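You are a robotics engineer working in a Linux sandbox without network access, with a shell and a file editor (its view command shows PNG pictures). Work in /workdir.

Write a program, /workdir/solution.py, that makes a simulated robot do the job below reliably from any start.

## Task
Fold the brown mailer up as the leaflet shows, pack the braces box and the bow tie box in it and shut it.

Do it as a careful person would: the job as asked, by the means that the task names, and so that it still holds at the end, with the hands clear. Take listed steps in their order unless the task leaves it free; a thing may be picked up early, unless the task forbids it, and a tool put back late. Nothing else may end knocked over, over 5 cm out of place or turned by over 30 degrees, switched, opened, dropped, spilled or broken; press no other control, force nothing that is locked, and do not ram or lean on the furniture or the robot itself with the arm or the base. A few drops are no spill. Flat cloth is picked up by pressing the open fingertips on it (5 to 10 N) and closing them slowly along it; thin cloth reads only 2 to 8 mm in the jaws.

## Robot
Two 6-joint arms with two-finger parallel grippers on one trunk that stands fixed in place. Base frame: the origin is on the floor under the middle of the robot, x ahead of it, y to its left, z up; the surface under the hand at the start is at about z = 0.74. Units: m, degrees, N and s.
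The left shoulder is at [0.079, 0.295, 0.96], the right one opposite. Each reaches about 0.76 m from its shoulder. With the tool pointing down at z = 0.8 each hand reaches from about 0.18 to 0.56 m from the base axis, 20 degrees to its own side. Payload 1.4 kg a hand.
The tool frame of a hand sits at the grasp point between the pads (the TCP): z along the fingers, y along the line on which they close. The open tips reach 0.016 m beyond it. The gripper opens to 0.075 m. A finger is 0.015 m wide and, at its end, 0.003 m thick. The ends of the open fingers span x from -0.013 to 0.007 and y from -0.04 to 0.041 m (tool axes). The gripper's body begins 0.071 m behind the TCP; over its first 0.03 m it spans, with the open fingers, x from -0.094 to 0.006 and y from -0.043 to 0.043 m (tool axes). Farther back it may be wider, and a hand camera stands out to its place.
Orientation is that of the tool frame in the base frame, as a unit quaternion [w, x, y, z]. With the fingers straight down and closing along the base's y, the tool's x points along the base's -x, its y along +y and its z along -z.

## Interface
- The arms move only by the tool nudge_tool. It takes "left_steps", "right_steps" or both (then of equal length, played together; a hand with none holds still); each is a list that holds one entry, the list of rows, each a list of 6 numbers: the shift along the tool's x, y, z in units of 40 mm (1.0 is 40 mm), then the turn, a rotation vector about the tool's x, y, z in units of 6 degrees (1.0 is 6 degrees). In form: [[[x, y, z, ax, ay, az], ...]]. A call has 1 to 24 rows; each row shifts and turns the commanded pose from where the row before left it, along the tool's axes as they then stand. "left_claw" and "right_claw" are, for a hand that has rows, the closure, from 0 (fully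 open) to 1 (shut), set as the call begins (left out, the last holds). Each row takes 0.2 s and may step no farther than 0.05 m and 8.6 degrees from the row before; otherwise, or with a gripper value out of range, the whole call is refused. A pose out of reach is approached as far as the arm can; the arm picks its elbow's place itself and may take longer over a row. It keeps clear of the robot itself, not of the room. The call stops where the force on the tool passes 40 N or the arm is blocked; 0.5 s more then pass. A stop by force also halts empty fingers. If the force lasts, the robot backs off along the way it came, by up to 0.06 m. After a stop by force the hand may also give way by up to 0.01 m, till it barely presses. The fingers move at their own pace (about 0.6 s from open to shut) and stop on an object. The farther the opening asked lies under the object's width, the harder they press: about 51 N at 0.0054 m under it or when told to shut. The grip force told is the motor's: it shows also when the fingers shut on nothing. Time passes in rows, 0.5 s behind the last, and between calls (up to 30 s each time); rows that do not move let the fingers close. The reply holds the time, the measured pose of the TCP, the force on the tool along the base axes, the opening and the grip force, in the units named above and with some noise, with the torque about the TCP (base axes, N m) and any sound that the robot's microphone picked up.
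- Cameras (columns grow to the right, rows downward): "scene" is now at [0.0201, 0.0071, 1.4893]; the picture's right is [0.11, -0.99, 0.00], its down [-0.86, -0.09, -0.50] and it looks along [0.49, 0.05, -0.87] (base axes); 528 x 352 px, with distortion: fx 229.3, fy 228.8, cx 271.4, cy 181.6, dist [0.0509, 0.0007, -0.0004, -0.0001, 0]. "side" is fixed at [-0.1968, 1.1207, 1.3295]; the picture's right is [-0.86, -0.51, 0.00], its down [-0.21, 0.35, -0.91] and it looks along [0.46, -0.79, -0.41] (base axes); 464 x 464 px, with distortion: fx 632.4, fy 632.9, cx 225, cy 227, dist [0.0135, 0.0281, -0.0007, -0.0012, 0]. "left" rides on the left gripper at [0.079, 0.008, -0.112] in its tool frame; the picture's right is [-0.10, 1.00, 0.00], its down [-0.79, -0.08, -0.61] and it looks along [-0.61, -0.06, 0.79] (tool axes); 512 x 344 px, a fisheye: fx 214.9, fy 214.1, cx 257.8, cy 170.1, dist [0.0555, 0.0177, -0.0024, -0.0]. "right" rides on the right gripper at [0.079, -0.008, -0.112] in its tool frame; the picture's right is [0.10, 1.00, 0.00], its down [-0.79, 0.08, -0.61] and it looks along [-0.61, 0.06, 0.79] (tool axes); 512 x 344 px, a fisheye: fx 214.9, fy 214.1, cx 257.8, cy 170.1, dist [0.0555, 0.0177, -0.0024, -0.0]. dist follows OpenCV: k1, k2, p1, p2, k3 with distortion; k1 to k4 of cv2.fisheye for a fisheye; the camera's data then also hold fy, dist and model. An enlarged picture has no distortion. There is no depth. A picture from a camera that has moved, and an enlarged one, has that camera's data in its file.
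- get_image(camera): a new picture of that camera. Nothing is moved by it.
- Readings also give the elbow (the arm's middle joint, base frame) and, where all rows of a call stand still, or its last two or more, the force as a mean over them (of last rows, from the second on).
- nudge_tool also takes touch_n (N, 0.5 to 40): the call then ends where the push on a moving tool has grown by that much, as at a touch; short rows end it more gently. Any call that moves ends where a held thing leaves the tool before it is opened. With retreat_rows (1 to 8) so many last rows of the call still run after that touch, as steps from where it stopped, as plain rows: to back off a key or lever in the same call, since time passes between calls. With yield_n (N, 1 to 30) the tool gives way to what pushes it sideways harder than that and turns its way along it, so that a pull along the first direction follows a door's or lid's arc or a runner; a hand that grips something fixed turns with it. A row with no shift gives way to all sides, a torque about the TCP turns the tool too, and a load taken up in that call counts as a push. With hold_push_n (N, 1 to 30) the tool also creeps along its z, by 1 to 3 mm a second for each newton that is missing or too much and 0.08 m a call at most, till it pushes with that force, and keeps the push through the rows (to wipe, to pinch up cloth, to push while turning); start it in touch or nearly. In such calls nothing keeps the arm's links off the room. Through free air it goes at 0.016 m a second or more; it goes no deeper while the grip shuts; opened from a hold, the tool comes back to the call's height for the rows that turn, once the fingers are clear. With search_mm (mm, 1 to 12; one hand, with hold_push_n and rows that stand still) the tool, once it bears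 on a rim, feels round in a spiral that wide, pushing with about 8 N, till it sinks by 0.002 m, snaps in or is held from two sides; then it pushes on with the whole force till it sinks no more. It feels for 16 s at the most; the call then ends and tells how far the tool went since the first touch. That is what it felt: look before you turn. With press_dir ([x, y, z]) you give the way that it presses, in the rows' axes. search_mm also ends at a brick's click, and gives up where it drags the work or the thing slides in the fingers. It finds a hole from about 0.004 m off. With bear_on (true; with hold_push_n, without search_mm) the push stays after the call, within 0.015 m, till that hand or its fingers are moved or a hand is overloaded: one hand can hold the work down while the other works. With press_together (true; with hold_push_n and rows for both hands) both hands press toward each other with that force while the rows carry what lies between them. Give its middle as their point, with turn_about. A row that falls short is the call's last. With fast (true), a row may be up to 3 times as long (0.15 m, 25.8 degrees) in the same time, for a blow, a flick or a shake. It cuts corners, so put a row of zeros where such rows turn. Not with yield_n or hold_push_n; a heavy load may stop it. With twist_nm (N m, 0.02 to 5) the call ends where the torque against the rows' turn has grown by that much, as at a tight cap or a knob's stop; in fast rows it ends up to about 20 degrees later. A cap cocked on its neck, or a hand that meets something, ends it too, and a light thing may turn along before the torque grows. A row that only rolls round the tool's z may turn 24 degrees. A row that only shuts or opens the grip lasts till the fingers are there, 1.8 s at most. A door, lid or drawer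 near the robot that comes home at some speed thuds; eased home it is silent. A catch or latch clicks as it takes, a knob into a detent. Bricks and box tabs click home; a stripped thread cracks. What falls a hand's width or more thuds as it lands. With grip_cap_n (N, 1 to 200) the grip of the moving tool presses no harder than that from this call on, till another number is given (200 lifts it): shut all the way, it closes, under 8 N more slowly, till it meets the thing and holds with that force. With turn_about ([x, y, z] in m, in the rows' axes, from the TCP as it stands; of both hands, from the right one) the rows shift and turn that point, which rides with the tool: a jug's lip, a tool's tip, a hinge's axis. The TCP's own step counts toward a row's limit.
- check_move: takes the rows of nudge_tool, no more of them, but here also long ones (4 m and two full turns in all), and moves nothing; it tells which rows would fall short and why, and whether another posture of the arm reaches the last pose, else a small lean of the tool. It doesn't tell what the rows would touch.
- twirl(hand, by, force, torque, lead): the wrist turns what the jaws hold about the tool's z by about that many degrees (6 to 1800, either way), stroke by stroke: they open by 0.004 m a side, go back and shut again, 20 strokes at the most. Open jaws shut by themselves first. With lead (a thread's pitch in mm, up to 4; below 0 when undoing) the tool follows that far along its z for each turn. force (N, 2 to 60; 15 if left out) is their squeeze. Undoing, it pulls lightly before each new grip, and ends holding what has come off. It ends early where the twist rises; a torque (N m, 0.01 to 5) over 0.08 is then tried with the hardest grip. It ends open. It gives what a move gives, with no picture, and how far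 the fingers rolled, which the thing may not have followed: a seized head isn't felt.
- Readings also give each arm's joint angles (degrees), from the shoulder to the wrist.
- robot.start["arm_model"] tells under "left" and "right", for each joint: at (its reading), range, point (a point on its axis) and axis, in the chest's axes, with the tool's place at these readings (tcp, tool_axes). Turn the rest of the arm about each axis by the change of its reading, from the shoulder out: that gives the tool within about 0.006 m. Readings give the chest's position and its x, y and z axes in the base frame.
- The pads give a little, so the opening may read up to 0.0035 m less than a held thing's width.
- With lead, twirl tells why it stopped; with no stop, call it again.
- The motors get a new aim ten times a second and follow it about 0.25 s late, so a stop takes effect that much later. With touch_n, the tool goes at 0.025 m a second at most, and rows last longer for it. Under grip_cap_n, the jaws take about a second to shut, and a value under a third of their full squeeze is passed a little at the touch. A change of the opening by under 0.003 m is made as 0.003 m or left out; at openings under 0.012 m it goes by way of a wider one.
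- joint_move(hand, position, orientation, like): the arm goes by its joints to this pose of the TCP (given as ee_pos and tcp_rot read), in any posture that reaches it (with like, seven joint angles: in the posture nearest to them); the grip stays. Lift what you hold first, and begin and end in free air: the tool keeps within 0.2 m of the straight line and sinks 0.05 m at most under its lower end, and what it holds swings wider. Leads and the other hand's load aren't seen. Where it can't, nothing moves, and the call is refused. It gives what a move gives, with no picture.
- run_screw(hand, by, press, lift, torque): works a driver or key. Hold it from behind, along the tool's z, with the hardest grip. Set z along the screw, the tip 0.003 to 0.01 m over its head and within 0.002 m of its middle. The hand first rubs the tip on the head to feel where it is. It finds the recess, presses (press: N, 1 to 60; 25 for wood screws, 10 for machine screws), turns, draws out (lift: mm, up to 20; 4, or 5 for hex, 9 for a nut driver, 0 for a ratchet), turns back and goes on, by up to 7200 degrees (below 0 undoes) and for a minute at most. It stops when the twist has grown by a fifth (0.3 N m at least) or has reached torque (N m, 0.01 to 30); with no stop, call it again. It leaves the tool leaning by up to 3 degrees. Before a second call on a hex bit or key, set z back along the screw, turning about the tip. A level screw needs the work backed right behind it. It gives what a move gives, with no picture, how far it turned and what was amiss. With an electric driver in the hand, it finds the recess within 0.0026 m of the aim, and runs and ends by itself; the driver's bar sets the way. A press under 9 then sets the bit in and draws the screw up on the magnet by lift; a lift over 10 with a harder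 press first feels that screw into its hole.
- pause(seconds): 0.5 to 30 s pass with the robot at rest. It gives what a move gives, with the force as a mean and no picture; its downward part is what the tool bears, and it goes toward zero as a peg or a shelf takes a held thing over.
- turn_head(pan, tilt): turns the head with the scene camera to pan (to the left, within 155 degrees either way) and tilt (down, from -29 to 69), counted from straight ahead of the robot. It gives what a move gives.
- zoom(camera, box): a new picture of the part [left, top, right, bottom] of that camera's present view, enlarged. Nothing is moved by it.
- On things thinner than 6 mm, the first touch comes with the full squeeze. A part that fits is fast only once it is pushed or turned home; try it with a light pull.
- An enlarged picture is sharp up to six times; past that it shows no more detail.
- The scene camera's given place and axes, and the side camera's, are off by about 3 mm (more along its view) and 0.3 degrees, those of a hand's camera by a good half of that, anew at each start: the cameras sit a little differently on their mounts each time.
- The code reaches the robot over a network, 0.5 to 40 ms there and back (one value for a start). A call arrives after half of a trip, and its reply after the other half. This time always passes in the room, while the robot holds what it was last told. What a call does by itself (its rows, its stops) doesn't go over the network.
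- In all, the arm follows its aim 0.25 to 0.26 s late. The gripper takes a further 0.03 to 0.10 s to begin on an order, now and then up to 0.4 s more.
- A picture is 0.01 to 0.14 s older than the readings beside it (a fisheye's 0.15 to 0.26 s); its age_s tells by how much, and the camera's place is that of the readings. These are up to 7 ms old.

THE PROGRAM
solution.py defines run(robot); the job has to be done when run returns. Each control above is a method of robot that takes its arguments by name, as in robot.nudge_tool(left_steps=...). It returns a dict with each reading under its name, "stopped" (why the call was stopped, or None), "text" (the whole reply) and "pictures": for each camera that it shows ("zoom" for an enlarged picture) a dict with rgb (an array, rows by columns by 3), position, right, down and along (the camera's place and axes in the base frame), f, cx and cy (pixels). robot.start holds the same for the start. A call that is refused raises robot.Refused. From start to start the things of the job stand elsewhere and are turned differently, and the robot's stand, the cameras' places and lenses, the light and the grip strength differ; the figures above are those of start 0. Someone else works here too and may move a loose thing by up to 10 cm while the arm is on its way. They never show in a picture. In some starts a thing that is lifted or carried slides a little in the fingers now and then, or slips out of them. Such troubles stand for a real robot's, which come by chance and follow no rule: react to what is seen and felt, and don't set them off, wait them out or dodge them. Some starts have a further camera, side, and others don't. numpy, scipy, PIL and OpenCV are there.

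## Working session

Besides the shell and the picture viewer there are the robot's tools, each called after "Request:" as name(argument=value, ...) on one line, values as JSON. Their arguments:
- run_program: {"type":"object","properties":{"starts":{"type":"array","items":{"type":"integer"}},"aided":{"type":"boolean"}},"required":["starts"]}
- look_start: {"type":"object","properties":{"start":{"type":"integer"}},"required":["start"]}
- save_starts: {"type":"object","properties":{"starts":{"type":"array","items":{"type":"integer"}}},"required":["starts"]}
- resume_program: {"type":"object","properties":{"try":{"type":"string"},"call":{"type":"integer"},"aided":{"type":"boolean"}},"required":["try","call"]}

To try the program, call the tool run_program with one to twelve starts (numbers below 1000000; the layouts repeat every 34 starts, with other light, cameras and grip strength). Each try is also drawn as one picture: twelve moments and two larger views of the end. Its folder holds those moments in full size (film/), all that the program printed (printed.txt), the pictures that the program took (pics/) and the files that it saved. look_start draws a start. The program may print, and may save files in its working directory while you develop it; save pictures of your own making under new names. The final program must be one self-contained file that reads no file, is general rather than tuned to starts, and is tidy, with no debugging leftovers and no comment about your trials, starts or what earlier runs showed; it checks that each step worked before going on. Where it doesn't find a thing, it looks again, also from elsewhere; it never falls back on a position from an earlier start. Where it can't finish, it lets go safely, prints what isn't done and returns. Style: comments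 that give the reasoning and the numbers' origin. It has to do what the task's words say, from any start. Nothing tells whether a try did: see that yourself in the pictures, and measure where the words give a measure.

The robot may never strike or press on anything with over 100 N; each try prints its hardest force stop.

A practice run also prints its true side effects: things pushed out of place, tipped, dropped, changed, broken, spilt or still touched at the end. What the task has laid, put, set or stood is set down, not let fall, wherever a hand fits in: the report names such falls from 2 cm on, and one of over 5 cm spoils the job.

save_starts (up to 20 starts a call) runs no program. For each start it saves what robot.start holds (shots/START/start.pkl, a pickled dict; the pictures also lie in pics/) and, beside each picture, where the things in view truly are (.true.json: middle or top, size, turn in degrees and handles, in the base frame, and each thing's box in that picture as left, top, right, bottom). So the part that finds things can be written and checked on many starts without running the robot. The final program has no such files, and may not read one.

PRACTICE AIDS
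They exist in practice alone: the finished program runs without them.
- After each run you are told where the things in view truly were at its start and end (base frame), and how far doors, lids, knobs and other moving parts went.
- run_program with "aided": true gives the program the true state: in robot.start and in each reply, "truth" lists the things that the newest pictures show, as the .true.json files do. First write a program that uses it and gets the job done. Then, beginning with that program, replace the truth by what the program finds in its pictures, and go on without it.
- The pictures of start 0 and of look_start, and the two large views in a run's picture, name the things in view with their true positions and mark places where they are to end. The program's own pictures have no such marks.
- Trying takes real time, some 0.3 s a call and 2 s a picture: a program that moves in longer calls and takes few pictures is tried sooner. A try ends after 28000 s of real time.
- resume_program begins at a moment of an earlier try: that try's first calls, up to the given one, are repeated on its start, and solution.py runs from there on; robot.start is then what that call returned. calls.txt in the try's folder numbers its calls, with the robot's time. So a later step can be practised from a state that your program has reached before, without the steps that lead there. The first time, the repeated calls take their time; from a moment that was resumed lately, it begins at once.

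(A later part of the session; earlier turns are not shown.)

```bash
cd /workdir && cat src/geom.py src/mailer.py && cat src/arm.py
```

```text
"""Folds a roll-end mailer from its flat blank, packs two boxes in it and shuts it.

The head's camera finds the blank and the goods. The arms' readings are off by degrees, while the folds need the
fingers to within a few millimetres, so both arms are first calibrated with the flat blank as their target. The goods
are moved aside and the blank is slid to where both arms reach all of it. Then come the leaflet's steps in its order:
front and back wall, ears, side walls, wings and tuck flap; the goods go in and the lid is shut. After each step the
head looks at the result, and a step that did not hold is repeated.

Two things shape every fold. The blank weighs next to nothing, so one hand always holds it while the other folds.
And card springs back: a crease is elastic for its first 20 degrees, and keeps about 0.68 of the rest once it has been
held for some 7 s. A flap that is to stay square is therefore bent to about 20 + 90 / 0.68 = 150 degrees.

Lengths are in mm, angles in degrees and forces in N, except in the robot's own calls.
"""
import re
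from contextlib import suppress
from itertools import product

import cv2
import numpy as np
from scipy.ndimage import map_coordinates
from scipy.optimize import least_squares, minimize
from scipy.spatial.transform import Rotation

TABLE = 740.0  # the height of the table's top, as given with the robot
HANDS = ("left", "right")
UP = np.array([0.0, 0.0, 1.0])


# ---------------------------------------------------------------- Geometry


def vec(*v):
    return np.array(v, float)


def unit(v):
    v = np.asarray(v, float)
    return v / np.linalg.norm(v)


def cos(a):
    return np.cos(np.radians(a))


def sin(a):
    return np.sin(np.radians(a))


def ramp(value, zero, one):
    """A soft threshold: runs from 0 to 1 between the two values."""
    return np.clip((value - zero) / (one - zero), 0, 1)


def rot(v):
    """Rotation matrix of a rotation vector in degrees."""
    return cv2.Rodrigues(np.radians(np.asarray(v, float)))[0]


def rotvec(R):
    return np.degrees(cv2.Rodrigues(np.ascontiguousarray(R))[0].ravel())


def square_up(M):
    """The rotation nearest to a matrix whose entries were rounded."""
    U, _, V = np.linalg.svd(M)
    return U @ V


def axes(z, x):
    """The frame with this z whose x is nearest to the x given."""
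    z = unit(z)
    x = unit(np.asarray(x, float) - z * np.dot(x, z))
    return np.c_[x, np.cross(z, x), z]


def wrap(a):
    return (a + 180) % 360 - 180


class Pose:
    """A rigid frame. Multiplying by another chains the two; multiplying by points carries them out of the frame."""

    def __init__(self, p=(0, 0, 0), R=np.eye(3)):
        self.p, self.R = np.array(p, float), np.array(R, float)

    def __mul__(self, other):
        if isinstance(other, Pose):
            return Pose(self.p + self.R @ other.p, self.R @ other.R)
        return self.p + np.asarray(other, float) @ self.R.T

    def inv(self):
        return Pose(-self.R.T @ self.p, self.R.T)

    def shifted(self, d):
        return Pose(self.p + d, self.R)

    def towards(self, other, t):
        return Pose(self.p + t * (other.p - self.p), self.R @ rot(t * rotvec(self.R.T @ other.R)))

    @property
    def yaw(self):
        return np.degrees(np.arctan2(self.R[1, 0], self.R[0, 0]))


def on_table(x, y, yaw):
    return Pose((x, y, TABLE), rot((0, 0, yaw)))


def turn_about(point, v):
    """The displacement that turns things about this point by the rotation vector v."""
    R = rot(v)
    return Pose(point - R @ np.asarray(point, float), R)
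from geom import *
# ---
# ---------------------------------------------------------------- The mailer and the goods

# The mailer as measured in pictures of the flat blank. Its frame: the origin lies under the middle of
# the floor, y runs toward the lid, x to the right. For each panel: the panel it hangs on, the way it
# runs from its crease, the crease's distance from the origin, and the outline. Only the right half is
# listed: a panel that spans the middle gives half its outline, the others have a mirrored twin.
CARD = 3.0  # the card's thickness
RIM = 64.0  # the height of the finished walls: 61 mm on top of the floor
LAYOUT = {
    "floor": (None, None, 0, [(93.3, -56.5), (93.3, 56.5)]),
    "front": ("floor", (0, -1), 56.5, [(89.8, -116.8), (89.8, -56.5)]),
    "back": ("floor", (0, 1), 56.5, [(89.8, 56.5), (89.8, 117.5)]),
    "lid": ("back", (0, 1), 117.5, [(82, 117.5), (82, 227.2)]),
    "tuck": ("lid", (0, 1), 227.2, [(77, 227.2), (77, 258), (74, 269), (66, 277), (55, 280)]),
    "front ear": ("front", (1, 0), 89.8,
                  [(89.8, -114.8), (116, -113), (141, -98.5), (141, -62.5), (137.5, -58.8), (89.8, -58.8)]),
    "back ear": ("back", (1, 0), 89.8,
                 [(89.8, 58.8), (137.5, 58.8), (141, 62.5), (141, 98.5), (116, 113), (89.8, 114.8)]),
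    "wing": ("lid", (1, 0), 82, [(82, 119.5), (95, 122), (110, 132), (122, 146), (133, 165), (133, 201), (82, 219)]),
    "outer wall": ("floor", (1, 0), 93.3, [(93.3, -57.7), (154.3, -57.7), (154.3, 57.7), (93.3, 57.7)]),
    "wall top": ("outer wall", (1, 0), 154.3, [(154.3, -54), (161.1, -54), (161.1, 54), (154.3, 54)]),
    "inner wall": ("wall top", (1, 0), 161.1, [(161.1, -54), (218, -50.5), (218, 50.5), (161.1, 54)]),
}


def build_panels():
    """name -> (parent, a point on the crease, the crease's axis, the outline anticlockwise)."""
    panels = {}
    for name, (parent, way, distance, outline) in LAYOUT.items():
        way, right = vec(*way or (0, 1), 0), np.array(outline, float)
        left = right[::-1] * (-1, 1)
        if way[0] == 0:
            halves = [(name, parent, way, np.vstack([right, left]))]
        else:
            halves = [(f"{hand} {name}", parent if parent in panels else f"{hand} {parent}", w, o)
                      for hand, w, o in (("right", way, right), ("left", -way, left))]
        for key, above, w, o in halves:
            panels[key] = (above, w * distance + UP * CARD / 2, np.cross(w, UP), o)
    return panels


PANELS = build_panels()


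def panel_poses(folds):
    """Each panel's displacement from its flat place, for these crease angles (0 where left out)."""
    poses = {None: Pose()}
    for name, (parent, point, axis, _) in PANELS.items():
        poses[name] = poses[parent] * turn_about(point, axis * folds[name]) if folds.get(name) else poses[parent]
    return poses


def on_panel(panel, point, folds):
    """Where a point of the flat blank lies at these crease angles."""
    return panel_poses(folds)[panel] * point


def slab(outline, thickness):
    """Points round the lower and upper rim of a convex plate, close enough to follow a fisheye's bending."""
    outline = np.asarray(outline, float)
    rim = np.vstack([np.linspace(a, b, int(np.linalg.norm(b - a) / 40) + 1, endpoint=False)
                     for a, b in zip(outline, np.roll(outline, -1, 0))])
    return np.vstack([np.c_[rim, np.full(len(rim), z)] for z in (0, thickness)])


PLATES = {name: slab(panel[3], CARD) for name, panel in PANELS.items()}
CORNERS = {name: np.array([(x, y, z) for z in (0, CARD) for x, y in panel[3]]) for name, panel in PANELS.items()}


def mailer_shape(folds):
    poses = panel_poses(folds)
    return [poses[name] * plate for name, plate in PLATES.items()]


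# The two things to pack, with length, width and height as measured in pictures. Side by side they would leave the
# fingers no room, but stacked they are only 36 mm high. The longer one goes in first.
GOODS = {"braces box": (120, 52, 18), "bow tie box": (110, 55, 18)}


def goods_shape(name):
    length, width, height = GOODS[name]
    return [slab(np.array([(1, 1), (-1, 1), (-1, -1), (1, -1)]) * (length / 2, width / 2), height)]
from geom import *
# ---
# ---------------------------------------------------------------- The arms

TIP = vec(1.5, 0, 16)  # the middle of the finger ends in the tool's frame: they reach 16 mm beyond the TCP
JOINTS = [0, 1, 3, 4, 5, 6]  # the third of the seven entries is a dummy
STIFFNESS = vec(300, 350, 300, 14, 14, 9)  # N m per rad: each joint's torque over its lag behind the command
# What an arm's readings leave out: six joint zeros, the camera's mount (shift, turn), the shoulder's mount (shift,
# turn) and the give of four joints per N m of weight. The means are the sag of this make of arm; the spreads add up
# to the errors stated for the tool (2 to 6 degrees) and the cameras (2 mm, 0.15 degrees).
ERROR_MEAN = np.r_[np.zeros(6), 0, 0, 1, 0, -0.1, 0, 0, 0, -2.5, 0, -1.05, 0, 0.03, 0.12, 0.53, 0.85]
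ERROR_SPREAD = np.r_[1, 1, 1, 2.5, 2.5, 2.5, 2, 2, 2, .15, .15, .15, 6, 4, 2, .2, .3, .2, .03, .06, .12, .2]


class Arm:
    """One arm's kinematics. q always means joint angles as they are read; poses are true ones unless said otherwise."""

    def __init__(self, name, start):
        model, chest = start["arm_model"][name], 1000 * vec(*start["chest position"])
        self.name, self.side = name, 1 if name == "left" else -1
        self.zero = np.array(model["at"])[JOINTS]
        self.low, self.high = np.array(model["range"])[JOINTS].T
        self.points = 1000 * np.array(model["point"])[JOINTS] + chest
        self.axes = np.array([unit(model["axis"][j]) for j in JOINTS])
        self.tool = Pose(1000 * np.array(model["tcp"]) + chest, square_up(np.array(model["tool_axes"]).T))
        self.error = ERROR_MEAN.copy()

    def chain(self, q):
        """The tool's pose as the robot would read it, with each joint's axis and a point on it."""
        R, t, A, P = np.eye(3), np.zeros(3), np.zeros((6, 3)), np.zeros((6, 3))
        for j, turn in enumerate(self.axes * (q - self.zero)[:, None]):
            A[j], P[j] = R @ self.axes[j], R @ self.points[j] + t
            R = R @ rot(turn)
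            t = P[j] - R @ self.points[j]
        return Pose(t, R) * self.tool, A, P

    def solve(self, pose, q, rounds=40):
        """Inverts chain by damped steps from q. Also gives the miss in mm, with turns counted at a lever of 150 mm."""
        for _ in range(rounds):
            now, A, P = self.chain(q)
            e = np.r_[pose.p - now.p, 150 * np.radians(rotvec(pose.R @ now.R.T))]
            if e @ e < 1e-3:
                break
            J = np.vstack([np.cross(A, now.p - P).T, 150 * A.T])
            dq = np.degrees(np.linalg.solve(J.T @ J + 10 * np.eye(6), J.T @ e))
            q = np.clip(q + dq * min(1, 25 / np.abs(dq).max()), self.low - 10, self.high + 10)
        return q, np.linalg.norm(e)

    def weight_torque(self, q):
        """What the links' weight puts on joints 2 to 5. Rough masses (kg) do, since the give per N m is fitted."""
        tool, A, P = self.chain(q)
        centres = np.vstack([(P[1:5] + P[2:6]) / 2, tool * (-35, 0, -100)])
        masses = vec(1.4, 1.0, 0.45, 0.4, 0.75)
        return vec(*[A[j] @ np.cross(masses[j - 1:] @ (centres[j - 1:] - P[j]), -9.81e-3 * UP) for j in range(1, 5)])

    def bend(self, torque, error):
        return error[:6] + np.r_[0, error[18:] * torque, 0]

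    def mount(self, error):
        return turn_about(self.points[0], error[15:18]).shifted(error[12:15])

    def true_pose(self, q, error=None, torque=None):
        error = self.error if error is None else error
        torque = self.weight_torque(q) if torque is None else torque
        return self.mount(error) * self.chain(q + self.bend(torque, error))[0]

    def joints_for(self, pose, q):
        """The readings at which the tool truly is at this pose, and the miss."""
        q, miss = self.solve(self.mount(self.error).inv() * pose, q)
        return q - self.bend(self.weight_torque(q), self.error), miss

    def margin(self, q):
        return min((q - self.low).min(), (self.high - q).min())

    def limited(self, q):
        """The same place of the finger ends with the wrist's joints inside their limits: the tool's slant gives way."""
        tip, q = self.chain(q)[0] * TIP, np.clip(q, self.low + 2, self.high - 2)
        for _ in range(3):
            tool, A, P = self.chain(q)
            q[:3] += np.degrees(np.linalg.lstsq(np.cross(A, tool * TIP - P)[:3].T, tip - tool * TIP, rcond=0.01)[0])
        return q

    def first_guess(self, pose):
        """The elbow-up posture of the start, swung round toward the pose."""
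        d = pose.p - self.points[0]
        return vec(np.degrees(np.arctan2(d[1], d[0])) * self.axes[0, 2], 35, 85, 60, 90, 0)

    def ease(self, pose):
        """How far, in degrees or mm, the arm stays from its limits and from the robot's shoulder plate."""
        q, miss = self.joints_for(pose, self.first_guess(pose))
        # Three balls stand for the camera and the wrist; the plate ends at x = 160 and lies between z = 834 and 900.
        x, _, z = (pose * [(84, 0, -118), (-44, 0, -165), (-44, 0, -240)]).T
        plate = np.hypot(np.maximum(x - 160, 0), np.maximum(abs(z - 867) - 33, 0)) - (25, 50, 50)
        # Below 32 degrees of bend the elbow is too near straight to follow a path.
        return min(self.margin(q), q[2] - 32, plate.min()) - 100 * (miss > 1)

    def give(self, q, force):
        """By how much the command must lead the soft joints for the finger ends to push with this force."""
        tool, A, P = self.chain(q)
        return np.degrees(np.cross(A, tool * TIP - P) @ force / 1000 / STIFFNESS)

    def read(self, reply):
        w, x, y, z = reply[self.name + "_tcp_rot"]
        reading = Pose(1000 * vec(*reply[self.name + "_ee_pos"]), Rotation.from_quat([x, y, z, w]).as_matrix())
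        self.reading = reading
        # The joint angles come in tenths of a degree; the pose is finer.
        self.q = self.solve(reading, np.array(reply[self.name + "_joint angles"])[JOINTS])[0]
        self.force = vec(*reply[self.name + "_ft_force"])
        self.gap = 1000 * reply[self.name + "_finger_gap"]

    @property
    def pose(self):
        return self.true_pose(self.q)


class Stopped(Exception):
    """A move or a step could not be carried through."""


class Hands:
    """Moves the arms along paths given in true poses.

    The force readings carry up to 15 N of friction, far more than folding takes. So forces are not regulated but
    set, by leading the command. Each arm keeps its aim (the true pose wanted), its push and the command that gives both.
    """

    def __init__(self, robot):
        self.robot, self.clicks = robot, 0
        self.arms = {h: Arm(h, robot.start) for h in HANDS}
        for arm in self.arms.values():
            arm.read(robot.start)
            self.forget_aim(arm)

    def forget_aim(self, arm):
        arm.command, arm.aim, arm.aim_q, arm.push = arm.reading, arm.pose, arm.q, np.zeros(3)

    def call(self, name, **arguments):
        """Calls the robot, takes its readings and counts the clicks heard."""
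        try:
            reply = getattr(self.robot, name)(**arguments)
        except self.robot.Refused as refusal:
            raise Stopped(f"{name} was refused: {refusal}") from None
        self.clicks += len(re.findall(r"\bclick\b", "".join(re.findall("heard:.*", reply["text"]))))
        if "left_ee_pos" in reply:
            for arm in self.arms.values():
                arm.read(reply)
        return reply

    def jump(self, hand, pose):
        """A move by the joints, for long ways through free air."""
        arm = self.arms[hand]
        q = arm.limited(arm.joints_for(pose, arm.first_guess(pose))[0])
        command = arm.chain(q)[0]
        x, y, z, w = Rotation.from_matrix(command.R).as_quat()
        reply = self.call("joint_move", hand=hand, position=(command.p / 1000).tolist(), orientation=[w, x, y, z],
                          like=np.insert(q, 2, 0).tolist())
        if reply["stopped"]:
            for arm in self.arms.values():
                self.forget_aim(arm)
            raise Stopped(reply["stopped"])
        arm.command, arm.aim, arm.aim_q, arm.push = command, pose, q, np.zeros(3)

    def rows(self, paths, step, turn):
        """For each hand the steps through its waypoints, as (command, pose, joint angles, push, waypoint's number).

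        The finger ends go in straight lines. A row changes the push by 3 N at most, which keeps the lead's share of it small.
        """
        rows = {h: [] for h in paths}
        last = {h: (self.arms[h].aim, self.arms[h].push) for h in paths}
        q = {h: self.arms[h].aim_q for h in paths}
        for i, goals in enumerate(zip(*paths.values())):
            goal = dict(zip(paths, goals))
            n = max(max(np.linalg.norm(goal[h][0].p - last[h][0].p) / step,
                        np.linalg.norm(rotvec(last[h][0].R.T @ goal[h][0].R)) / turn,
                        np.linalg.norm(goal[h][1] - last[h][1]) / 3, 1) for h in paths)
            n = int(np.ceil(n - 1e-6))
            for h in paths:
                arm, shift = self.arms[h], Pose(TIP)
                for t in np.arange(1, n + 1) / n:
                    pose = (last[h][0] * shift).towards(goal[h][0] * shift, t) * shift.inv()
                    push = (1 - t) * last[h][1] + t * np.asarray(goal[h][1], float)
                    q[h], miss = arm.joints_for(pose, q[h])
                    if miss > 1 or arm.margin(q[h]) < -9:  # a slant that is off by more would spoil the work
                        raise Stopped(f"the {h} hand cannot reach there")
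                    rows[h].append((arm.chain(arm.limited(q[h]) + arm.give(q[h], push))[0], pose, q[h], push, i))
            last = goal
        return rows

    def move(self, paths, step=25, turn=7, gaps=None, carrying=False, restarts=4, **options):
        """Follows, for each hand, a list of poses or of (pose, force); the hands pass their n-th entries together.

        step and turn are the most per row (the robot allows 50 mm and 8.6 degrees), gaps the openings of the jaws.
        """
        paths = {h: [w if isinstance(w, tuple) else (w, np.zeros(3)) for w in (p if isinstance(p, list) else [p])]
                 for h, p in paths.items()}
        rows = self.rows(paths, step, turn)
        numbers = [row[-1] for row in next(iter(rows.values()))]
        for first in range(0, len(numbers), 24):  # a call takes 24 rows, in units of 40 mm and 6 degrees
            arguments = dict(options)
            for h in paths:
                arm, steps = self.arms[h], []
                for command, arm.aim, arm.aim_q, arm.push, _ in rows[h][first:first + 24]:
                    d = arm.command.inv() * command
                    steps.append(np.r_[d.p / 40, rotvec(d.R) / 6].tolist())
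                    arm.command = command
                arguments[h + "_steps"] = [steps]
                if gaps and h in gaps:
                    arguments[h + "_claw"] = float(np.clip(1 - gaps[h] / 75, 0, 1))
            reply = self.call("nudge_tool", **arguments)
            stop = reply["stopped"]
            if not stop:
                continue
            # A stop drops the commands of both hands to where they are, so one that is down holding the work must
            # press anew, a fifth more gently if its own force was the cause.
            holder = {h: (arm.aim, arm.push * (0.8 if f"({h} hand): the force" in stop else 1))
                      for h, arm in self.arms.items() if h not in paths and arm.aim * TIP @ UP < TABLE + 200}
            for arm in self.arms.values():
                self.forget_aim(arm)
            if holder and restarts:
                self.move(holder, step, restarts=0)
            # Card that springs off the fingers counts as a lost load; that and a stop for the holder's sake do no harm.
            harmless = "held thing left" in stop or any(f"({h} hand)" in stop for h in holder)
            row = re.search(r"row (\d+)", stop)
            if carrying or "touch_n" in options and not harmless:
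                break
            if not (harmless and row):
                raise Stopped(stop)
            if not restarts:
                break
            done = numbers[min(first + int(row[1]), len(numbers)) - 1]
            return self.move({h: p[done:] for h, p in paths.items()}, step, turn, gaps, False, restarts - 1, **options)
        return reply
```

```bash
cd /workdir && cat dev/harness.py dev/full_stub.py dev/build.py dev/S; ls dev
```

```text
import sys,os,pickle,re,builtins; sys.path[:0]=['/workdir/src','/workdir/dev']
import dbg
from dbg import log,Spy,start_no
from pack import *
def drive(robot,resume=None,until=None,extra=None,tries=1):
    """resume=(try,checkpoint); until: last step; extra: function of the job run after that"""
    r=Spy(robot); builtins.log=log; builtins.R=r
    import pack; pack.TRIES=tries
    if resume:
        n,j=pickle.load(open(f'/workdir/runs/{resume[0]}/ck_{resume[1]}.pkl','rb')); r.n=n; j.hands.robot=r; j.__class__=Packer
        if not hasattr(j,'locked'): j.locked=set()
        if 'dry' in os.getcwd(): robot.load(j)
    else: j=Packer(r)
    builtins.J=j
    if 'dry' in os.getcwd():
        import drypatch; drypatch.patch(Job)
    if resume: j.track()
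    def steps():
        skip=resume and (resume[2] if len(resume)>2 else resume[1])
        for name,*s in plan(j):
            if not skip: yield name,*s
            if name==skip: skip=None
            if name==until: break
        if extra: yield 'extra',extra,j
    for name,f,*a in steps():
        try: f(*a)
        except (Stopped,robot.Refused) as e:
            log('STOPPED',name,e,where_from(e))
            if 'dry' in os.getcwd(): print('STOPPED',name,e,where_from(e))
            return
        for ss,_ in getattr(j,'series',[]):
            for s_ in ss: s_.cam=None
        j.hands.robot=None; w=j.wide; j.wide=slim(w); vw=j.view; j.view=None; pickle.dump((r.n,j),open(f'ck_{name}.pkl','wb')); j.hands.robot=r; j.wide=w; j.view=vw
        log('==',name,'call',r.n,'t',round(r.last.get('time',0)))
def A(*ks): return ' '.join(f"{k}={R.a(k):.1f}" for k in ks if any(dbg.AB.get(n)==k for n in R.T))
def handsnap(hand,name,P,rad):
    if 'dry' in os.getcwd(): return
    s=J.hand_view(hand); c=s.cam; P=J.box*vec(*P); u,v=c.project(P)[0]; r=rad*c.f[0]/np.linalg.norm(P-c.pose.p); H,W=c.rgb.shape[:2]
    p=R.zoom(camera=hand,box=[float(max(0,u-1.5*r)),float(max(0,v-r)),float(min(W,u+1.5*r)),float(min(H,v+r))])['pictures']['zoom']; cv2.imwrite(name+'.png',p['rgb'][:,:,::-1])
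def T(*ks):
    t=R.T.get('brown mailer')
    return (f"[{t['centre'][0]*1000:.0f},{t['centre'][1]*1000:.0f},{t['centre'][2]*1000-741:.0f} y{t['yaw']:.0f} t{t['tilt']}] " if t else '')+' '.join(f"{k}={R.a(k):.0f}" for k in ks if any(dbg.AB.get(n)==k for n in R.T))
def snap(name,cam='side',P=(0,0,50),rad=170):
    if cam=='side' and 'side' not in R.start['pictures']: cam='scene'
    if 'dry' not in os.getcwd(): R.snap(cam,None if cam in HANDS else J.box*vec(*P),rad,name)
builtins.T=T; builtins.A=A; builtins.snap=snap
def cheat(j,off=(7.5,-3)):
    if 'dry' in os.getcwd(): return
    R.get_image(camera='scene'); t=R.T['brown mailer']; j.box=on_table(t['centre'][0]*1000+off[0],t['centre'][1]*1000+off[1],t['yaw'])
builtins.handsnap=handsnap
def DUMP(j,cam,angles={}):
    t=R.T.get('brown mailer')
    ab={n.replace('front wall','front').replace('back wall','back').replace('lid wing','wing').replace('tuck flap','tuck'):(n,k) for n,k in dbg.AB.items()}
    log('  track',np.r_[j.box.p[:2],j.box.yaw],T(),' '.join(f"{ab[c][1]}={a:.0f}"+(f"/{R.T[ab[c][0]]['now']:.0f}" if ab[c][0] in R.T else '') for c,a in angles.items()))
    if not t: return
    pickle.dump(dict(rgb=cam.rgb,f=cam.f,centre=cam.centre,pose=cam.pose,box=j.box,folds=dict(j.folds),true=t,seen=list(R.seen),
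        angles={n.replace('front wall','front').replace('back wall','back').replace('lid wing','wing').replace('tuck flap','tuck'):R.T[n]['now'] for n in R.T if n in dbg.AB},
        goods={n:R.T.get(n) for n in GOODS}),open(f'd_{R.n:03d}.pkl','wb'))
builtins.DUMP=DUMP

def slim(c):
    import copy; c=copy.copy(c); c.green_red=c.blue_red=c.table=c.looks_like=None; return c
import traceback
builtins.where_from=lambda e:[f'{x.name}:{x.lineno}' for x in traceback.extract_tb(e.__traceback__)][1:-1]
NAMES='survey calibrate park1 park2 place recal cock start_front start_back back front ear_left_front ear_right_front sq_front ear_left_back ear_right_back sq_back side_right side_left wing_right wing_left tuck pack1 pack2 close'.split()
def plan(j):
    for n,(_,*s) in zip(NAMES,j.steps()): yield n,*s
import sys; sys.path[:0]=['/workdir/dev']
from harness import *
def run(robot): drive(robot,tries=3)
import re,sys
out=[]
for m in 'geom mailer arm see job fold pack'.split():
    s=open(f'/workdir/src/{m}.py').read()
    if '# ---\n' in s: s=s.split('# ---\n',1)[1]
    out.append('\n'.join(l for l in s.split('\n') if not l.endswith('# DEV')).strip('\n'))
s='\n\n\n'.join(out)+'\n'
compile(s,'solution.py','exec')
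open(sys.argv[1] if len(sys.argv)>1 else '/workdir/solution.py','w').write(s); print(len(s.split('\n')),'lines; longest',max(map(len,s.split('\n'))))
for w in ('log(','T(','snap','DUMP'):
    if re.search(r'\b'+re.escape(w),s.replace('np.log(','')): print('LEFT OVER',w)
#!/bin/bash
# usage: S RUN regex  -> matching log lines of each start of that run
cd /workdir; for d in $(ls -d runs/$1_start* | sort -t t -k3 -n); do echo "[${d##*start}] $(grep -E '^==' $d/log.txt | tail -1 | cut -c4-) $(grep -E STOPPED $d/log.txt | cut -c1-200) $(grep -A40 Traceback $d/printed.txt | grep -E 'Error' | tail -1)"; [ -n "$2" ] && grep -E "$2" $d/log.txt | cut -c1-${W:-150}; done
exit 0
L
S
TT
__pycache__
a.py
b.py
base.py
body.py
build.py
c.py
c1.py
c2.py
c3.py
c4.py
c5.py
c6.py
cal18.pkl
cal33.pkl
cal6.pkl
d.py
dbg.py
dry.py
drypatch.py
e.py
e1.py
e2.py
e3.py
ev.py
f.py
full_stub.py
g.py
g2.py
g3.py
h.py
harness.py
i.py
k1.py
locks.py
locks2.py
locks3.py
map1.py
map2.py
map3.py
margins.py
mont.py
ov.py
ov2.py
ov3.py
ov4.py
pnp.pkl
reach.py
showd.py
stick.py
t1.py
t2.py
t3.py
te.py
te2.py
te3.py
te4.py
top.py
trk.py
trk2.py
trk3.py
trk4.py
trk5.py
trk6.py
ts.py
vis.py
```

```bash
cd /workdir && cat src/fold.py
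```

```text
from job import *
# ---
# ---------------------------------------------------------------- Folding

class Folder(Job):
    """The leaflet's folds. Points are given on the flat blank's right half, with the crease distances of LAYOUT.

    Most folds are swept by a finger behind the flap. Its path is that of a spot on the flap, so it does not rub,
    and the few newtons of push take up the arm's lag and the fingers' flex.
    """

    # ---- Holding the work

    def hold(self, hand, point, tilt, lean, roll=92, gap=0, force=28, height=CARD):
        """Presses the card down with the finger ends, which come in from 50 mm above the walls.

        28 N resist some 12 N sideways at a friction of 0.45, and stay under the 40 N at which a call stops.
        """
        def way(z, force=0):
            return self.way(hand, (*point, height + z), tilt, lean, roll=roll, push=-force * UP)

        self.approach(hand, way(12), gap, back=113 - height, up=20)
        self.go(hand, way(0), way(-2, force), step=5)
        log('  hold', self.finger_place(hand), self.arms[hand].force)  # DEV

    def release(self, hand):
        """Ends a hold, backing out to well above the walls."""
        self.withdraw(hand, back=max(50, TABLE + 120 - self.arms[hand].pose.p[2]), up=20)

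    def finger_place(self, hand, finger=0):
        """Where the finger ends are in the mailer's frame, mirrored for the left hand; finger as in way."""
        s = SIDE[hand]
        return self.box.inv() * (self.arms[hand].pose * (TIP - (0, s * finger, 0))) * (s, 1, 1)

    def pinches(self, hand):
        """One layer of card reads 2 mm between the pads, and empty jaws read 0."""
        return 1 < self.arms[hand].gap < 4

    def on_side_wall(self, hand, height=21, force=0, y=0, lean=33):
        """The waypoint astride a locked side wall, whose middle lies at x = 90.5."""
        return self.way(hand, (90.5, y, height), 0, lean, push=-force * UP)

    def grip_side(self, hand, height=42, lean=48):
        """Takes a locked side wall between the jaws and presses it on the table: this also keeps the box from tipping."""
        self.approach(hand, self.on_side_wall(hand, height, 0, -14, lean), gap=30, back=25, up=45, out=60)
        self.go(hand, self.arms[hand].aim, gap=0, grip_cap_n=200)
        self.go(hand, self.on_side_wall(hand, height, 15, -14, lean))
        log('  grip', self.arms[hand].gap, self.finger_place(hand), T())  # DEV
        if not 5 < self.arms[hand].gap < 16:  # outer wall, ear and inner wall make 9 mm
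            raise Stopped(f"the fingers missed the {hand} wall")

    def let_go_wall(self, hand):
        """The push comes off before the jaws open, or the hand would drop into the box."""
        self.go(hand, self.arms[hand].aim)
        self.go(hand, self.arms[hand].aim, gap=30)
        self.withdraw(hand, back=25, up=45, out=60)

    # ---- A side flap as the handle of the flat blank

    def on_flap(self, hand, outer, bend, depth=28, lean=15, y=0):
        """The waypoint with a side flap's inner wall between the jaws, depth mm in from its edge at x = 217.

        outer is the outer wall's angle. The two creases of the wall top lie only 7 mm apart and share bend.
        """
        inner = min(bend / 2, 12)
        folds = {"right outer wall": outer, "right wall top": bend - inner, "right inner wall": inner}
        return self.way(hand, on_panel("right inner wall", (217 - depth, y, CARD / 2), folds), 90 - outer - bend, lean)

    def scoop_side(self, hand):
        """Gets the edge of a side flap that lies flat between the jaws.

        A finger is as thick as the card and cannot get under it. So the outer finger feels for the table and then
        for the cut edge, bears on that with 4 N and lifts it by friction. 26 mm at the end of the 57 mm inner wall
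        pass the crease's elastic range, so the edge stays a little off the table and a second lift gets a surer
        purchase. Then the hand tilts over and slips the finger under.
        """
        def edge(out, z, tilt=8, push=0, down=0):
            return self.way(hand, origin + (out, 0, z), tilt, 15 * ramp(tilt, 10, 55), push=(-push, 0, -down), finger=30)

        origin = vec(217, 0, 0)
        self.approach(hand, edge(12, 15), gap=60)
        self.go(hand, edge(12, -6), step=4)
        origin[2] = self.finger_place(hand, 30)[2]
        for lift in range(2):
            self.go(hand, edge(8, 0, down=1.5), edge(-3, 0, push=4, down=1.5), step=2)
            origin[0] = self.finger_place(hand, 30)[0]
            self.go(hand, edge(0, 0, push=4.5), edge(-2, 26, 3, 4), step=3)
            log('  lifted', origin, T('ro', 'rt', 'ri', 'lo', 'lt', 'li'))  # DEV
            if not lift:
                self.go(hand, edge(0, 3, push=3), edge(8, 0), step=3)
        self.go(hand, edge(-4, 26, 30, 4), edge(-11, 26, 45, 2), edge(-28, 22, 55), step=4, turn=4)

    def pinch_side(self, hand, **grip):
        """Takes a side flap by its inner wall. From a bend of 10 degrees on, its edge is high enough to reach under."""
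        for _ in range(4):
            if self.folds.get(hand + " wall top", 0) < 10:
                self.scoop_side(hand)
            else:
                self.approach(hand, self.way(hand, (232, 0, 7), 55, 15, finger=30), gap=60)
                self.go(hand, self.way(hand, (189, 0, 7), 55, 15, finger=30), step=8)
            # The jaws close in two goes, so that the lower finger stays under the flap while the hand rises.
            self.go(hand, self.on_flap(hand, 8, 27, **grip), gap=14, step=8)
            self.go(hand, self.on_flap(hand, 8, 27, **grip), gap=0, grip_cap_n=200)
            log('  pinched', self.arms[hand].gap, T('ro', 'rt', 'ri', 'lo', 'lt', 'li'))  # DEV
            if self.pinches(hand):
                return
            self.go(hand, self.arms[hand].aim, gap=24)
            self.withdraw(hand)
        raise Stopped(f"the {hand} side flap could not be picked up")

    def let_go_side(self, hand):
        """Opens at the angle that the flap springs back to, so that it does not kick the blank away."""
        self.go(hand, self.arms[hand].aim, gap=10)
        self.go(hand, self.on_flap(hand, 0, 30))
        self.go(hand, self.on_flap(hand, 0, 30), gap=24)
        self.withdraw(hand)

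    def cock_side(self, hand):
        """Makes a side flap's edge stand off the table, as the handle for the next steps: 65 degrees leave some 27.

        The other hand first holds the floor, against the push on the edge, then the outer wall, so that only the
        wall top is creased.
        """
        self.place_blank()
        self.hold(OTHER[hand], (25, 5), 20, 3, force=18)
        self.pinch_side(hand)
        self.release(OTHER[hand])
        self.hold(OTHER[hand], (-132, 0), 40, 5)
        self.go(hand, *[self.on_flap(hand, 7, b) for b in (35, 50, 65)], step=8)
        self.wait(2)
        self.go(hand, *[self.on_flap(hand, 0, b) for b in (55, 35)], step=8)
        self.folds[hand + " wall top"] = 27
        self.let_go_side(hand)
        self.release(OTHER[hand])

    def shift(self, hand, grip, goal):
        """Moves the mailer that is held at grip, lifted just enough to take that side off the table."""
        end = goal * self.box.inv() * grip
        self.go(hand, grip, grip.shifted(3.5 * UP), end.shifted(3.5 * UP), end, step=10, turn=2)
        self.box = goal

    def bring(self, goal):
        """Carries the mailer to a working place by its right side, be that still a flap or a wall by now."""
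        for _ in range(3):
            if self.lies_at(goal):
                return
            if "right" in self.locked:
                self.grip_side("right")
                self.shift("right", self.on_side_wall("right", 42, 0, -14, 48)[0], goal)
                self.let_go_wall("right")
            else:
                self.pinch_side("right")
                self.shift("right", self.on_flap("right", 0, 35)[0], goal)
                self.let_go_side("right")
            self.track()

    # ---- Front and back wall

    def start_wall(self, wall):
        """Makes a wall stand some 25 degrees off the table, so that a finger gets behind it.

        The crease is bent from its other side: the left hand keeps the wall on the table while the right tips the
        floor up to 64 degrees by its side flap. The left lets go on the way down, as the crease goes slack.
        """
        s = 1 if wall == "back" else -1
        grip = dict(lean=8 + 22 * s, y=10)

        def tipped(*angles):
            flat = self.on_flap("right", 0, 38, **grip)[0]
            return [turn_about(self.box * (0, s * 56.5, CARD / 2), self.box.R @ (-s * a, 0, 0)) * flat for a in angles]

        self.hold("left", (-10, s * 76), 20, 3)
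        self.pinch_side("right", **grip)
        self.go("right", *tipped(*range(0, 65, 8)), step=10)
        self.wait(4)
        log('  tipped', T('F', 'B', 'lid', 'ro', 'rt', 'ri'))  # DEV
        self.go("right", *tipped(50, 38, 26), step=15)
        self.release("left")
        self.go("right", *tipped(12, 0), step=10)
        self.folds[wall] = 25
        self.let_go_side("right")

    def fold_back(self):
        """Sweeps the back wall over, with the lid on it, while the right hand holds the side flap down.

        The finger starts far out under the lid, where there is most room, and works inward as the wall rises; the
        lid's crease yields some 12 degrees to it. Near 137 degrees the ears land on the side flaps. For the rest
        the finger moves to the wall itself, 46 mm from its crease, and needs 22 N to bend the ears back as well.
        """
        def behind(angle, force=0, out=0, radius=None):
            t = ramp(angle, 32, 136)
            folds = {"back": angle, "lid": 12 * ramp(angle, 30, 55) if force and radius is None else 0}
            spot = on_panel("lid", (62 + out, 56.5 + (radius or 175 - 62 * t), -4), folds)
            push = rot((min(angle + 20, 168), 0, 0)) @ (force * UP)  # aimed a little toward the crease, so as not to slip
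            return self.way("left", spot, 62 - 14 * t - out / 8, yaw=14 - 39 * t + out / 5, roll=20 * t - 20, push=push)

        start = self.folds["back"] - 8
        sweep = [behind(a, 2 + 2 * ramp(a, 100, 137)) for a in np.linspace(start + 8, 137, 12)]
        self.hold("right", (148, -5), 48, 0, gap=70)
        self.approach("left", behind(start, out=45))
        self.go("left", behind(start), *sweep, step=12)
        self.go("left", behind(132, 4, radius=80), *[behind(a, f, radius=46) for a, f in ((134, 7), (145, 14), (153, 22))],
                step=8)
        self.wait(13)  # twice the usual time, since the wall can be bent no farther
        log('  bent', self.finger_place('left'), self.arms['left'].force, T('B', 'lid', 'lw', 'rw', 'rbe', 'ro'))  # DEV
        self.go("left", behind(135, radius=46), *[behind(a) for a in (115, 100, 85, 75)], behind(75, out=85), step=20)
        self.withdraw("left")
        self.release("right")
        self.folds.update({"back": 89, "left back ear": -22, "right back ear": -22})

    def fold_front(self):
        """Sweeps the front wall over in the same way, while the right hand holds the floor beyond its reach."""
        def behind(angle, force=0, radius=46):
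            t = ramp(angle, 30, 137)
            spot = on_panel("front", (64, -56.5 - radius, -3), {"front": angle})
            push = rot((-angle - 15, 0, 0)) @ (force * UP)
            return self.way("left", spot, 42 + 19 * t, yaw=55 - 25 * t, roll=140 - 135 * t, push=push)

        sweep = [behind(a, 5 * ramp(a, 10, 40) + 2 * ramp(a, 100, 137)) for a in np.linspace(15, 137, 12)]
        self.hold("right", (8, 25), 22, 16, 105)
        self.approach("left", behind(8, radius=62), back=20, up=80)
        self.go("left", behind(8, radius=50), *sweep, behind(145, 13), behind(156, 20), step=6)
        self.wait(13)
        log('  bent', self.finger_place('left'), self.arms['left'].force, T('F', 'lfe', 'rfe'))  # DEV
        self.go("left", *[behind(a) for a in (135, 115, 95, 78)], step=15)
        self.withdraw("left", back=10, up=80)
        self.release("right")
        self.folds.update({"front": 87, "left front ear": -10, "right front ear": -10})

    # ---- Ears

    def fold_ear(self, hand, wall):
        """Sweeps an ear in to 142 degrees, which leaves a little under 90: the side wall pushes it the rest.

        The finger starts at -45 degrees, behind an ear that has been bent back. It bears 30 to 36 mm out on the
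        51 mm ear, so that its lead cannot carry it past the end, and low down, where it has little leverage on the
        wall. That still gives about a degree per newton.
        """
        ear, s = f"right {wall} ear", 1 if wall == "back" else -1
        first, last = {"front": ((41, 80, 12), (60, 10, 19)), "back": ((52, -20, 20), (57, 32, 0))}[wall]

        def behind(angle, force=0, out=0):
            frame = panel_poses({wall: self.folds[wall] + force, ear: angle})[ear]
            tilt, yaw, roll = first + (vec(*last) - first) * ramp(angle, 0, 135)
            spot = frame * (89.8 + np.interp(angle, (60, 120), (30, 36)), s * (56.5 + 18), -3)
            return self.way(hand, spot + (out, 0, 0), tilt, 0, yaw, roll, frame.R @ (force * UP))

        self.approach(hand, behind(-45, out=32), back=25, up=50)
        self.go(hand, behind(-45), *[behind(a, 3.5 * ramp(a, -20, 10)) for a in np.linspace(-20, 142, 11)], step=8)
        self.wait(7)
        log('  bent', T(hand[0] + wall[0] + 'e', 'F', 'B'))  # DEV
        self.go(hand, *[behind(a) for a in (115, 90, 65)], step=12)
        self.withdraw(hand, back=40, up=50)
        self.folds[f"{hand} {wall} ear"], self.folds[wall] = 84, 81

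    def straighten(self, wall):
        """Pushing an ear past square leans its wall outward, where the crease's friction keeps it; this pushes it back."""
        s, stance, back = {"front": (-1, (48, 0, 85, 30), 20), "back": (1, (68, 0, -10, 10), 60)}[wall]

        def behind(angle, out=0, force=0):
            frame = panel_poses({wall: angle})[wall]
            return self.way("right", frame * (76 + out, s * (56.5 + 41), -5), *stance, frame.R @ (force * UP))

        self.approach("right", behind(60, 25), back=back, up=55 - back / 2)
        self.go("right", behind(60), behind(80, 0, 1), behind(95, 0, 3), step=6)
        log('  pushed', T('F', 'B'))  # DEV
        self.go("right", behind(70), behind(70, 25), step=12)
        self.withdraw("right", back=back, up=55 - back / 2)
        self.folds[wall] = 89

    def turn_ear(self, hand, wall):
        """Folds an ear while the other hand holds the floor. The right ear comes second, so the wall is then righted."""
        self.hold(OTHER[hand], (20, 32), 14, 24)
        self.fold_ear(hand, wall)
        if hand == "right":
            self.straighten(wall)
        self.release(OTHER[hand])

    def square_wall(self, wall):
        self.hold("left", (20, 32), 14, 24)
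        self.straighten(wall)
        self.release("left")

    # ---- Side walls

    def raise_side(self, hand):
        """Lifts a side flap to 80 degrees, which leaves its outer wall at 42, and lets go of it there."""
        grip = dict(lean=30, y=-12)
        if hand == "right":
            self.hold("left", (28, 28), 32, 20, force=20)
        else:
            self.grip_side("right", 21, 33)
        self.pinch_side(hand, **grip)
        self.go(hand, *[self.on_flap(hand, a, 30 - a / 4.5, **grip) for a in range(20, 81, 12)], step=10)
        self.wait(4)
        log('  raised', T(*[hand[0] + k for k in ('o', 't', 'i', 'fe', 'be')], 'F', 'B'))  # DEV
        bend = self.folds.get(hand + " wall top", 0)
        self.go(hand, *[self.on_flap(hand, a, bend, **grip) for a in (60, 42)], step=12)
        self.go(hand, self.arms[hand].aim, gap=20)
        self.go(hand, self.on_flap(hand, 42, bend, depth=-25, **grip), step=15)
        log('  let go', T(*[hand[0] + k for k in ('o', 't', 'i', 'fe', 'be')], 'F', 'B'))  # DEV
        self.folds[hand + " outer wall"] = 42

    def roll_side(self, hand):
        """Rolls the wall top and the inner wall over the ears.

        Both fingers go behind the flap, and the inner one pushes it up and over. The outer one stays against the
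        outer wall, at x = 97, so from a bend of 90 degrees on the closing jaws draw the inner wall down to the ears.
        The hand moves 26 mm toward the back meanwhile, so that its leaning fingers clear the front wall.
        """
        def spot(outer, bend, radius, off=0):
            top = min(bend * 0.9, 92)  # the first of the two creases takes nearly all the bend until it is square
            folds = {"right outer wall": outer, "right wall top": top, "right inner wall": bend - top}
            frame = panel_poses(folds)["right inner wall"]
            return frame * (161.1 + radius, 0, -off), frame.R @ UP

        def over(outer, bend, radius, gap, off=0, force=0):
            point, inward = spot(outer, bend, radius, off)
            tilt = np.interp(outer + bend, (40, 80, 180, 250), (56, 33, 20, 0))
            t = ramp(outer + bend, 115, 205)
            return self.way(hand, point + (0, 26 * t, 0), tilt, 33 + 17 * t, push=force * inward, finger=-gap / 2)

        outer, bend = self.folds[hand + " outer wall"], self.folds.get(hand + " wall top", 0)
        self.go(hand, over(outer, bend, 84, 20, 26), over(outer, bend, 32, 20, 18), over(55, 28, 32, 20, 3, 3),
                gap=20, step=12)
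        self.go(hand, *[over(o, b, 32, 62, 3, 3) for o, b in ((72, 34), (90, 40), (90, 55), (90, 72))],
                over(90, 90, 38, 62, 0, 4), gap=62, step=8)
        for bend in (100, 112, 124, 136, 148, 160):
            gap = 97 - spot(90, bend, 42)[0][0]
            self.go(hand, over(90, bend, 42, gap, 0, 3 * ramp(bend, 170, 100)), gap=gap, step=5)
        log('  rolled', T(*[hand[0] + k for k in ('o', 't', 'i', 'fe', 'be')], 'F', 'B'))  # DEV

    def lock_side(self, hand):
        """Presses the inner wall's two tabs into the floor's slots, each of which clicks.

        They stand over the slots only while the wall is squeezed to its 9 mm. On the way there they drag on the
        floor and must lift the inner wall, which the pads' friction hinders, so it is worked in by repeated
        squeezes. Firm ones close it best and light ones let it slide down, so the two alternate. The other hand lets
        go first, so that the box can line itself up with the jaws.
        """
        def astride(gap, height=26, force=0):
            return self.way(hand, (96 - gap / 2, 26, height), 0, 50, push=-force * UP)

        def press():
            # A growing push drags the inner wall down; at last the jaws open and the gripper's body bears on the top.
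            for force, gap in ((4, None), (10, None), (16, None), (22, None), (14, None), (14, 13)):
                if self.hands.clicks < home:
                    self.go(hand, astride(12, 12, force), gap=gap, step=3)
                    log('  pressed', force, round(arm.gap, 1), self.finger_place(hand), arm.force, A(*k), T('F', 'B'), self.hands.clicks - home + 2)  # DEV

        k = [hand[0] + k for k in ('o', 't', 'i')]  # DEV
        arm, home = self.arms[hand], self.hands.clicks + 2
        self.go(hand, astride(26), gap=26, step=6)
        if hand == "left":
            self.let_go_wall("right")
        else:
            self.release("left")
        for gap in (21, 16, 12):
            self.go(hand, astride(gap), gap=gap, step=6)
        for squeeze in (20, 30, 12, 30, 8, 20, 12) * 2:
            self.go(hand, astride(12, 22), gap=0, grip_cap_n=squeeze)
            self.wait(1)  # capped jaws take a second to shut
            log('  squeezed', squeeze, round(arm.gap, 1), A(*k))  # DEV
            if arm.gap < 10.5:
                with suppress(Stopped):  # a stop by force only ends this push
                    press()
                self.go(hand, astride(12, 22), step=5)
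            else:
                self.go(hand, astride(12, 22), gap=arm.gap + 4)
            if self.hands.clicks >= home:
                self.locked.add(hand)
                # The wall clamps the ears, which squares the walls that they hang on.
                self.folds.update(front=90, back=89, lid=0)
                break
        parts = "outer wall", "wall top", "inner wall", "front ear", "back ear"
        self.folds.update({f"{hand} {part}": 90 for part in parts})
        self.let_go_wall(hand)

    def fold_side(self, hand):
        self.raise_side(hand)
        self.roll_side(hand)
        self.lock_side(hand)

    # ---- The lid's flaps

    def fold_wing(self, hand):
        """Folds a wing of the upright lid a little past square, so that it will pass inside the side wall.

        The near finger sweeps it to 127 degrees, with the lid yielding a few degrees on the way. Pushing on would
        only swing the lid back; but the far finger is behind the lid by then, and the jaws close the rest, to 160.
        """
        def behind(angle, force=0, out=0, gap=60):
            lid = self.folds.get("lid", 0) + np.interp(angle, (0, 30, 90, 127, 140), (0, 7, 2, -4, 0)) * (force > 0)
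            frame = panel_poses({"back": 89, "lid": lid, "right wing": angle})["right wing"]
            spot = frame * (82 + 36, 117.5 + 45, -2) + (out, 0, 0)
            pose, push = self.way(hand, spot, 59, 0, -3, -90, frame.R @ (force * UP))
            return pose.shifted(self.box.R @ (0, gap / 2, 0)), push

        k = ('B', 'lid', 'tuck', hand[0] + 'w')  # DEV
        self.grip_side(OTHER[hand])
        self.approach(hand, behind(-25, out=35), gap=60, back=30, up=15)
        self.go(hand, behind(-25), *[behind(a, 1 + 3 * ramp(a, 0, 20)) for a in np.linspace(0, 127, 9)], step=8)
        log('  pushed', T(*k))  # DEV
        for angle, gap in ((137, 42), (147, 29), (160, 14)):
            self.go(hand, behind(angle, 2, gap=gap), gap=gap, step=5)
        self.wait(7)
        log('  bent', T(*k))  # DEV
        self.go(hand, behind(127), *[behind(a) for a in (100, 70)], gap=60, step=12)
        self.folds[hand + " wing"] = 94
        self.withdraw(hand, back=60, up=20)
        self.let_go_wall(OTHER[hand])

    def fold_tuck(self):
        """Pinches the tuck flap from above and aside, and turns it to 146 degrees.

        The lid swings back by 80 degrees meanwhile, so the wrist has to turn by only 66, and it stays 45 degrees
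        back, which leaves the mouth free for packing.
        """
        def pinch(lid, tuck):
            frame = self.box * panel_poses({"back": 89, "lid": lid, "tuck": tuck})["tuck"]
            R = frame.R @ axes((-cos(54), -sin(54), 0), (sin(54), -cos(54), 0))
            return Pose(frame * (10, 227.2 + 33, CARD / 2) - R @ TIP, R)

        self.grip_side("left")
        self.approach("right", (pinch(0, 0), np.zeros(3)), gap=40, back=60, up=20)
        self.go("right", pinch(0, 0), gap=0, grip_cap_n=200)
        log('  pinched', self.arms["right"].gap, T('B', 'lid', 'tuck'))  # DEV
        if not self.pinches("right"):
            raise Stopped("the fingers missed the tuck flap")
        self.go("right", *[pinch(-80 * ramp(a, 0, 110), a) for a in np.linspace(12, 146, 12)], step=10)
        self.wait(7)
        log('  bent', T('B', 'lid', 'tuck', 'rw', 'lw'))  # DEV
        self.go("right", pinch(-70, 125), pinch(-58, 105), pinch(-45, 85), step=10)
        self.go("right", pinch(-45, 85), gap=24)
        self.folds.update(lid=-45, tuck=85)
        self.withdraw("right", back=60, up=20)
        self.let_go_wall("left")
```

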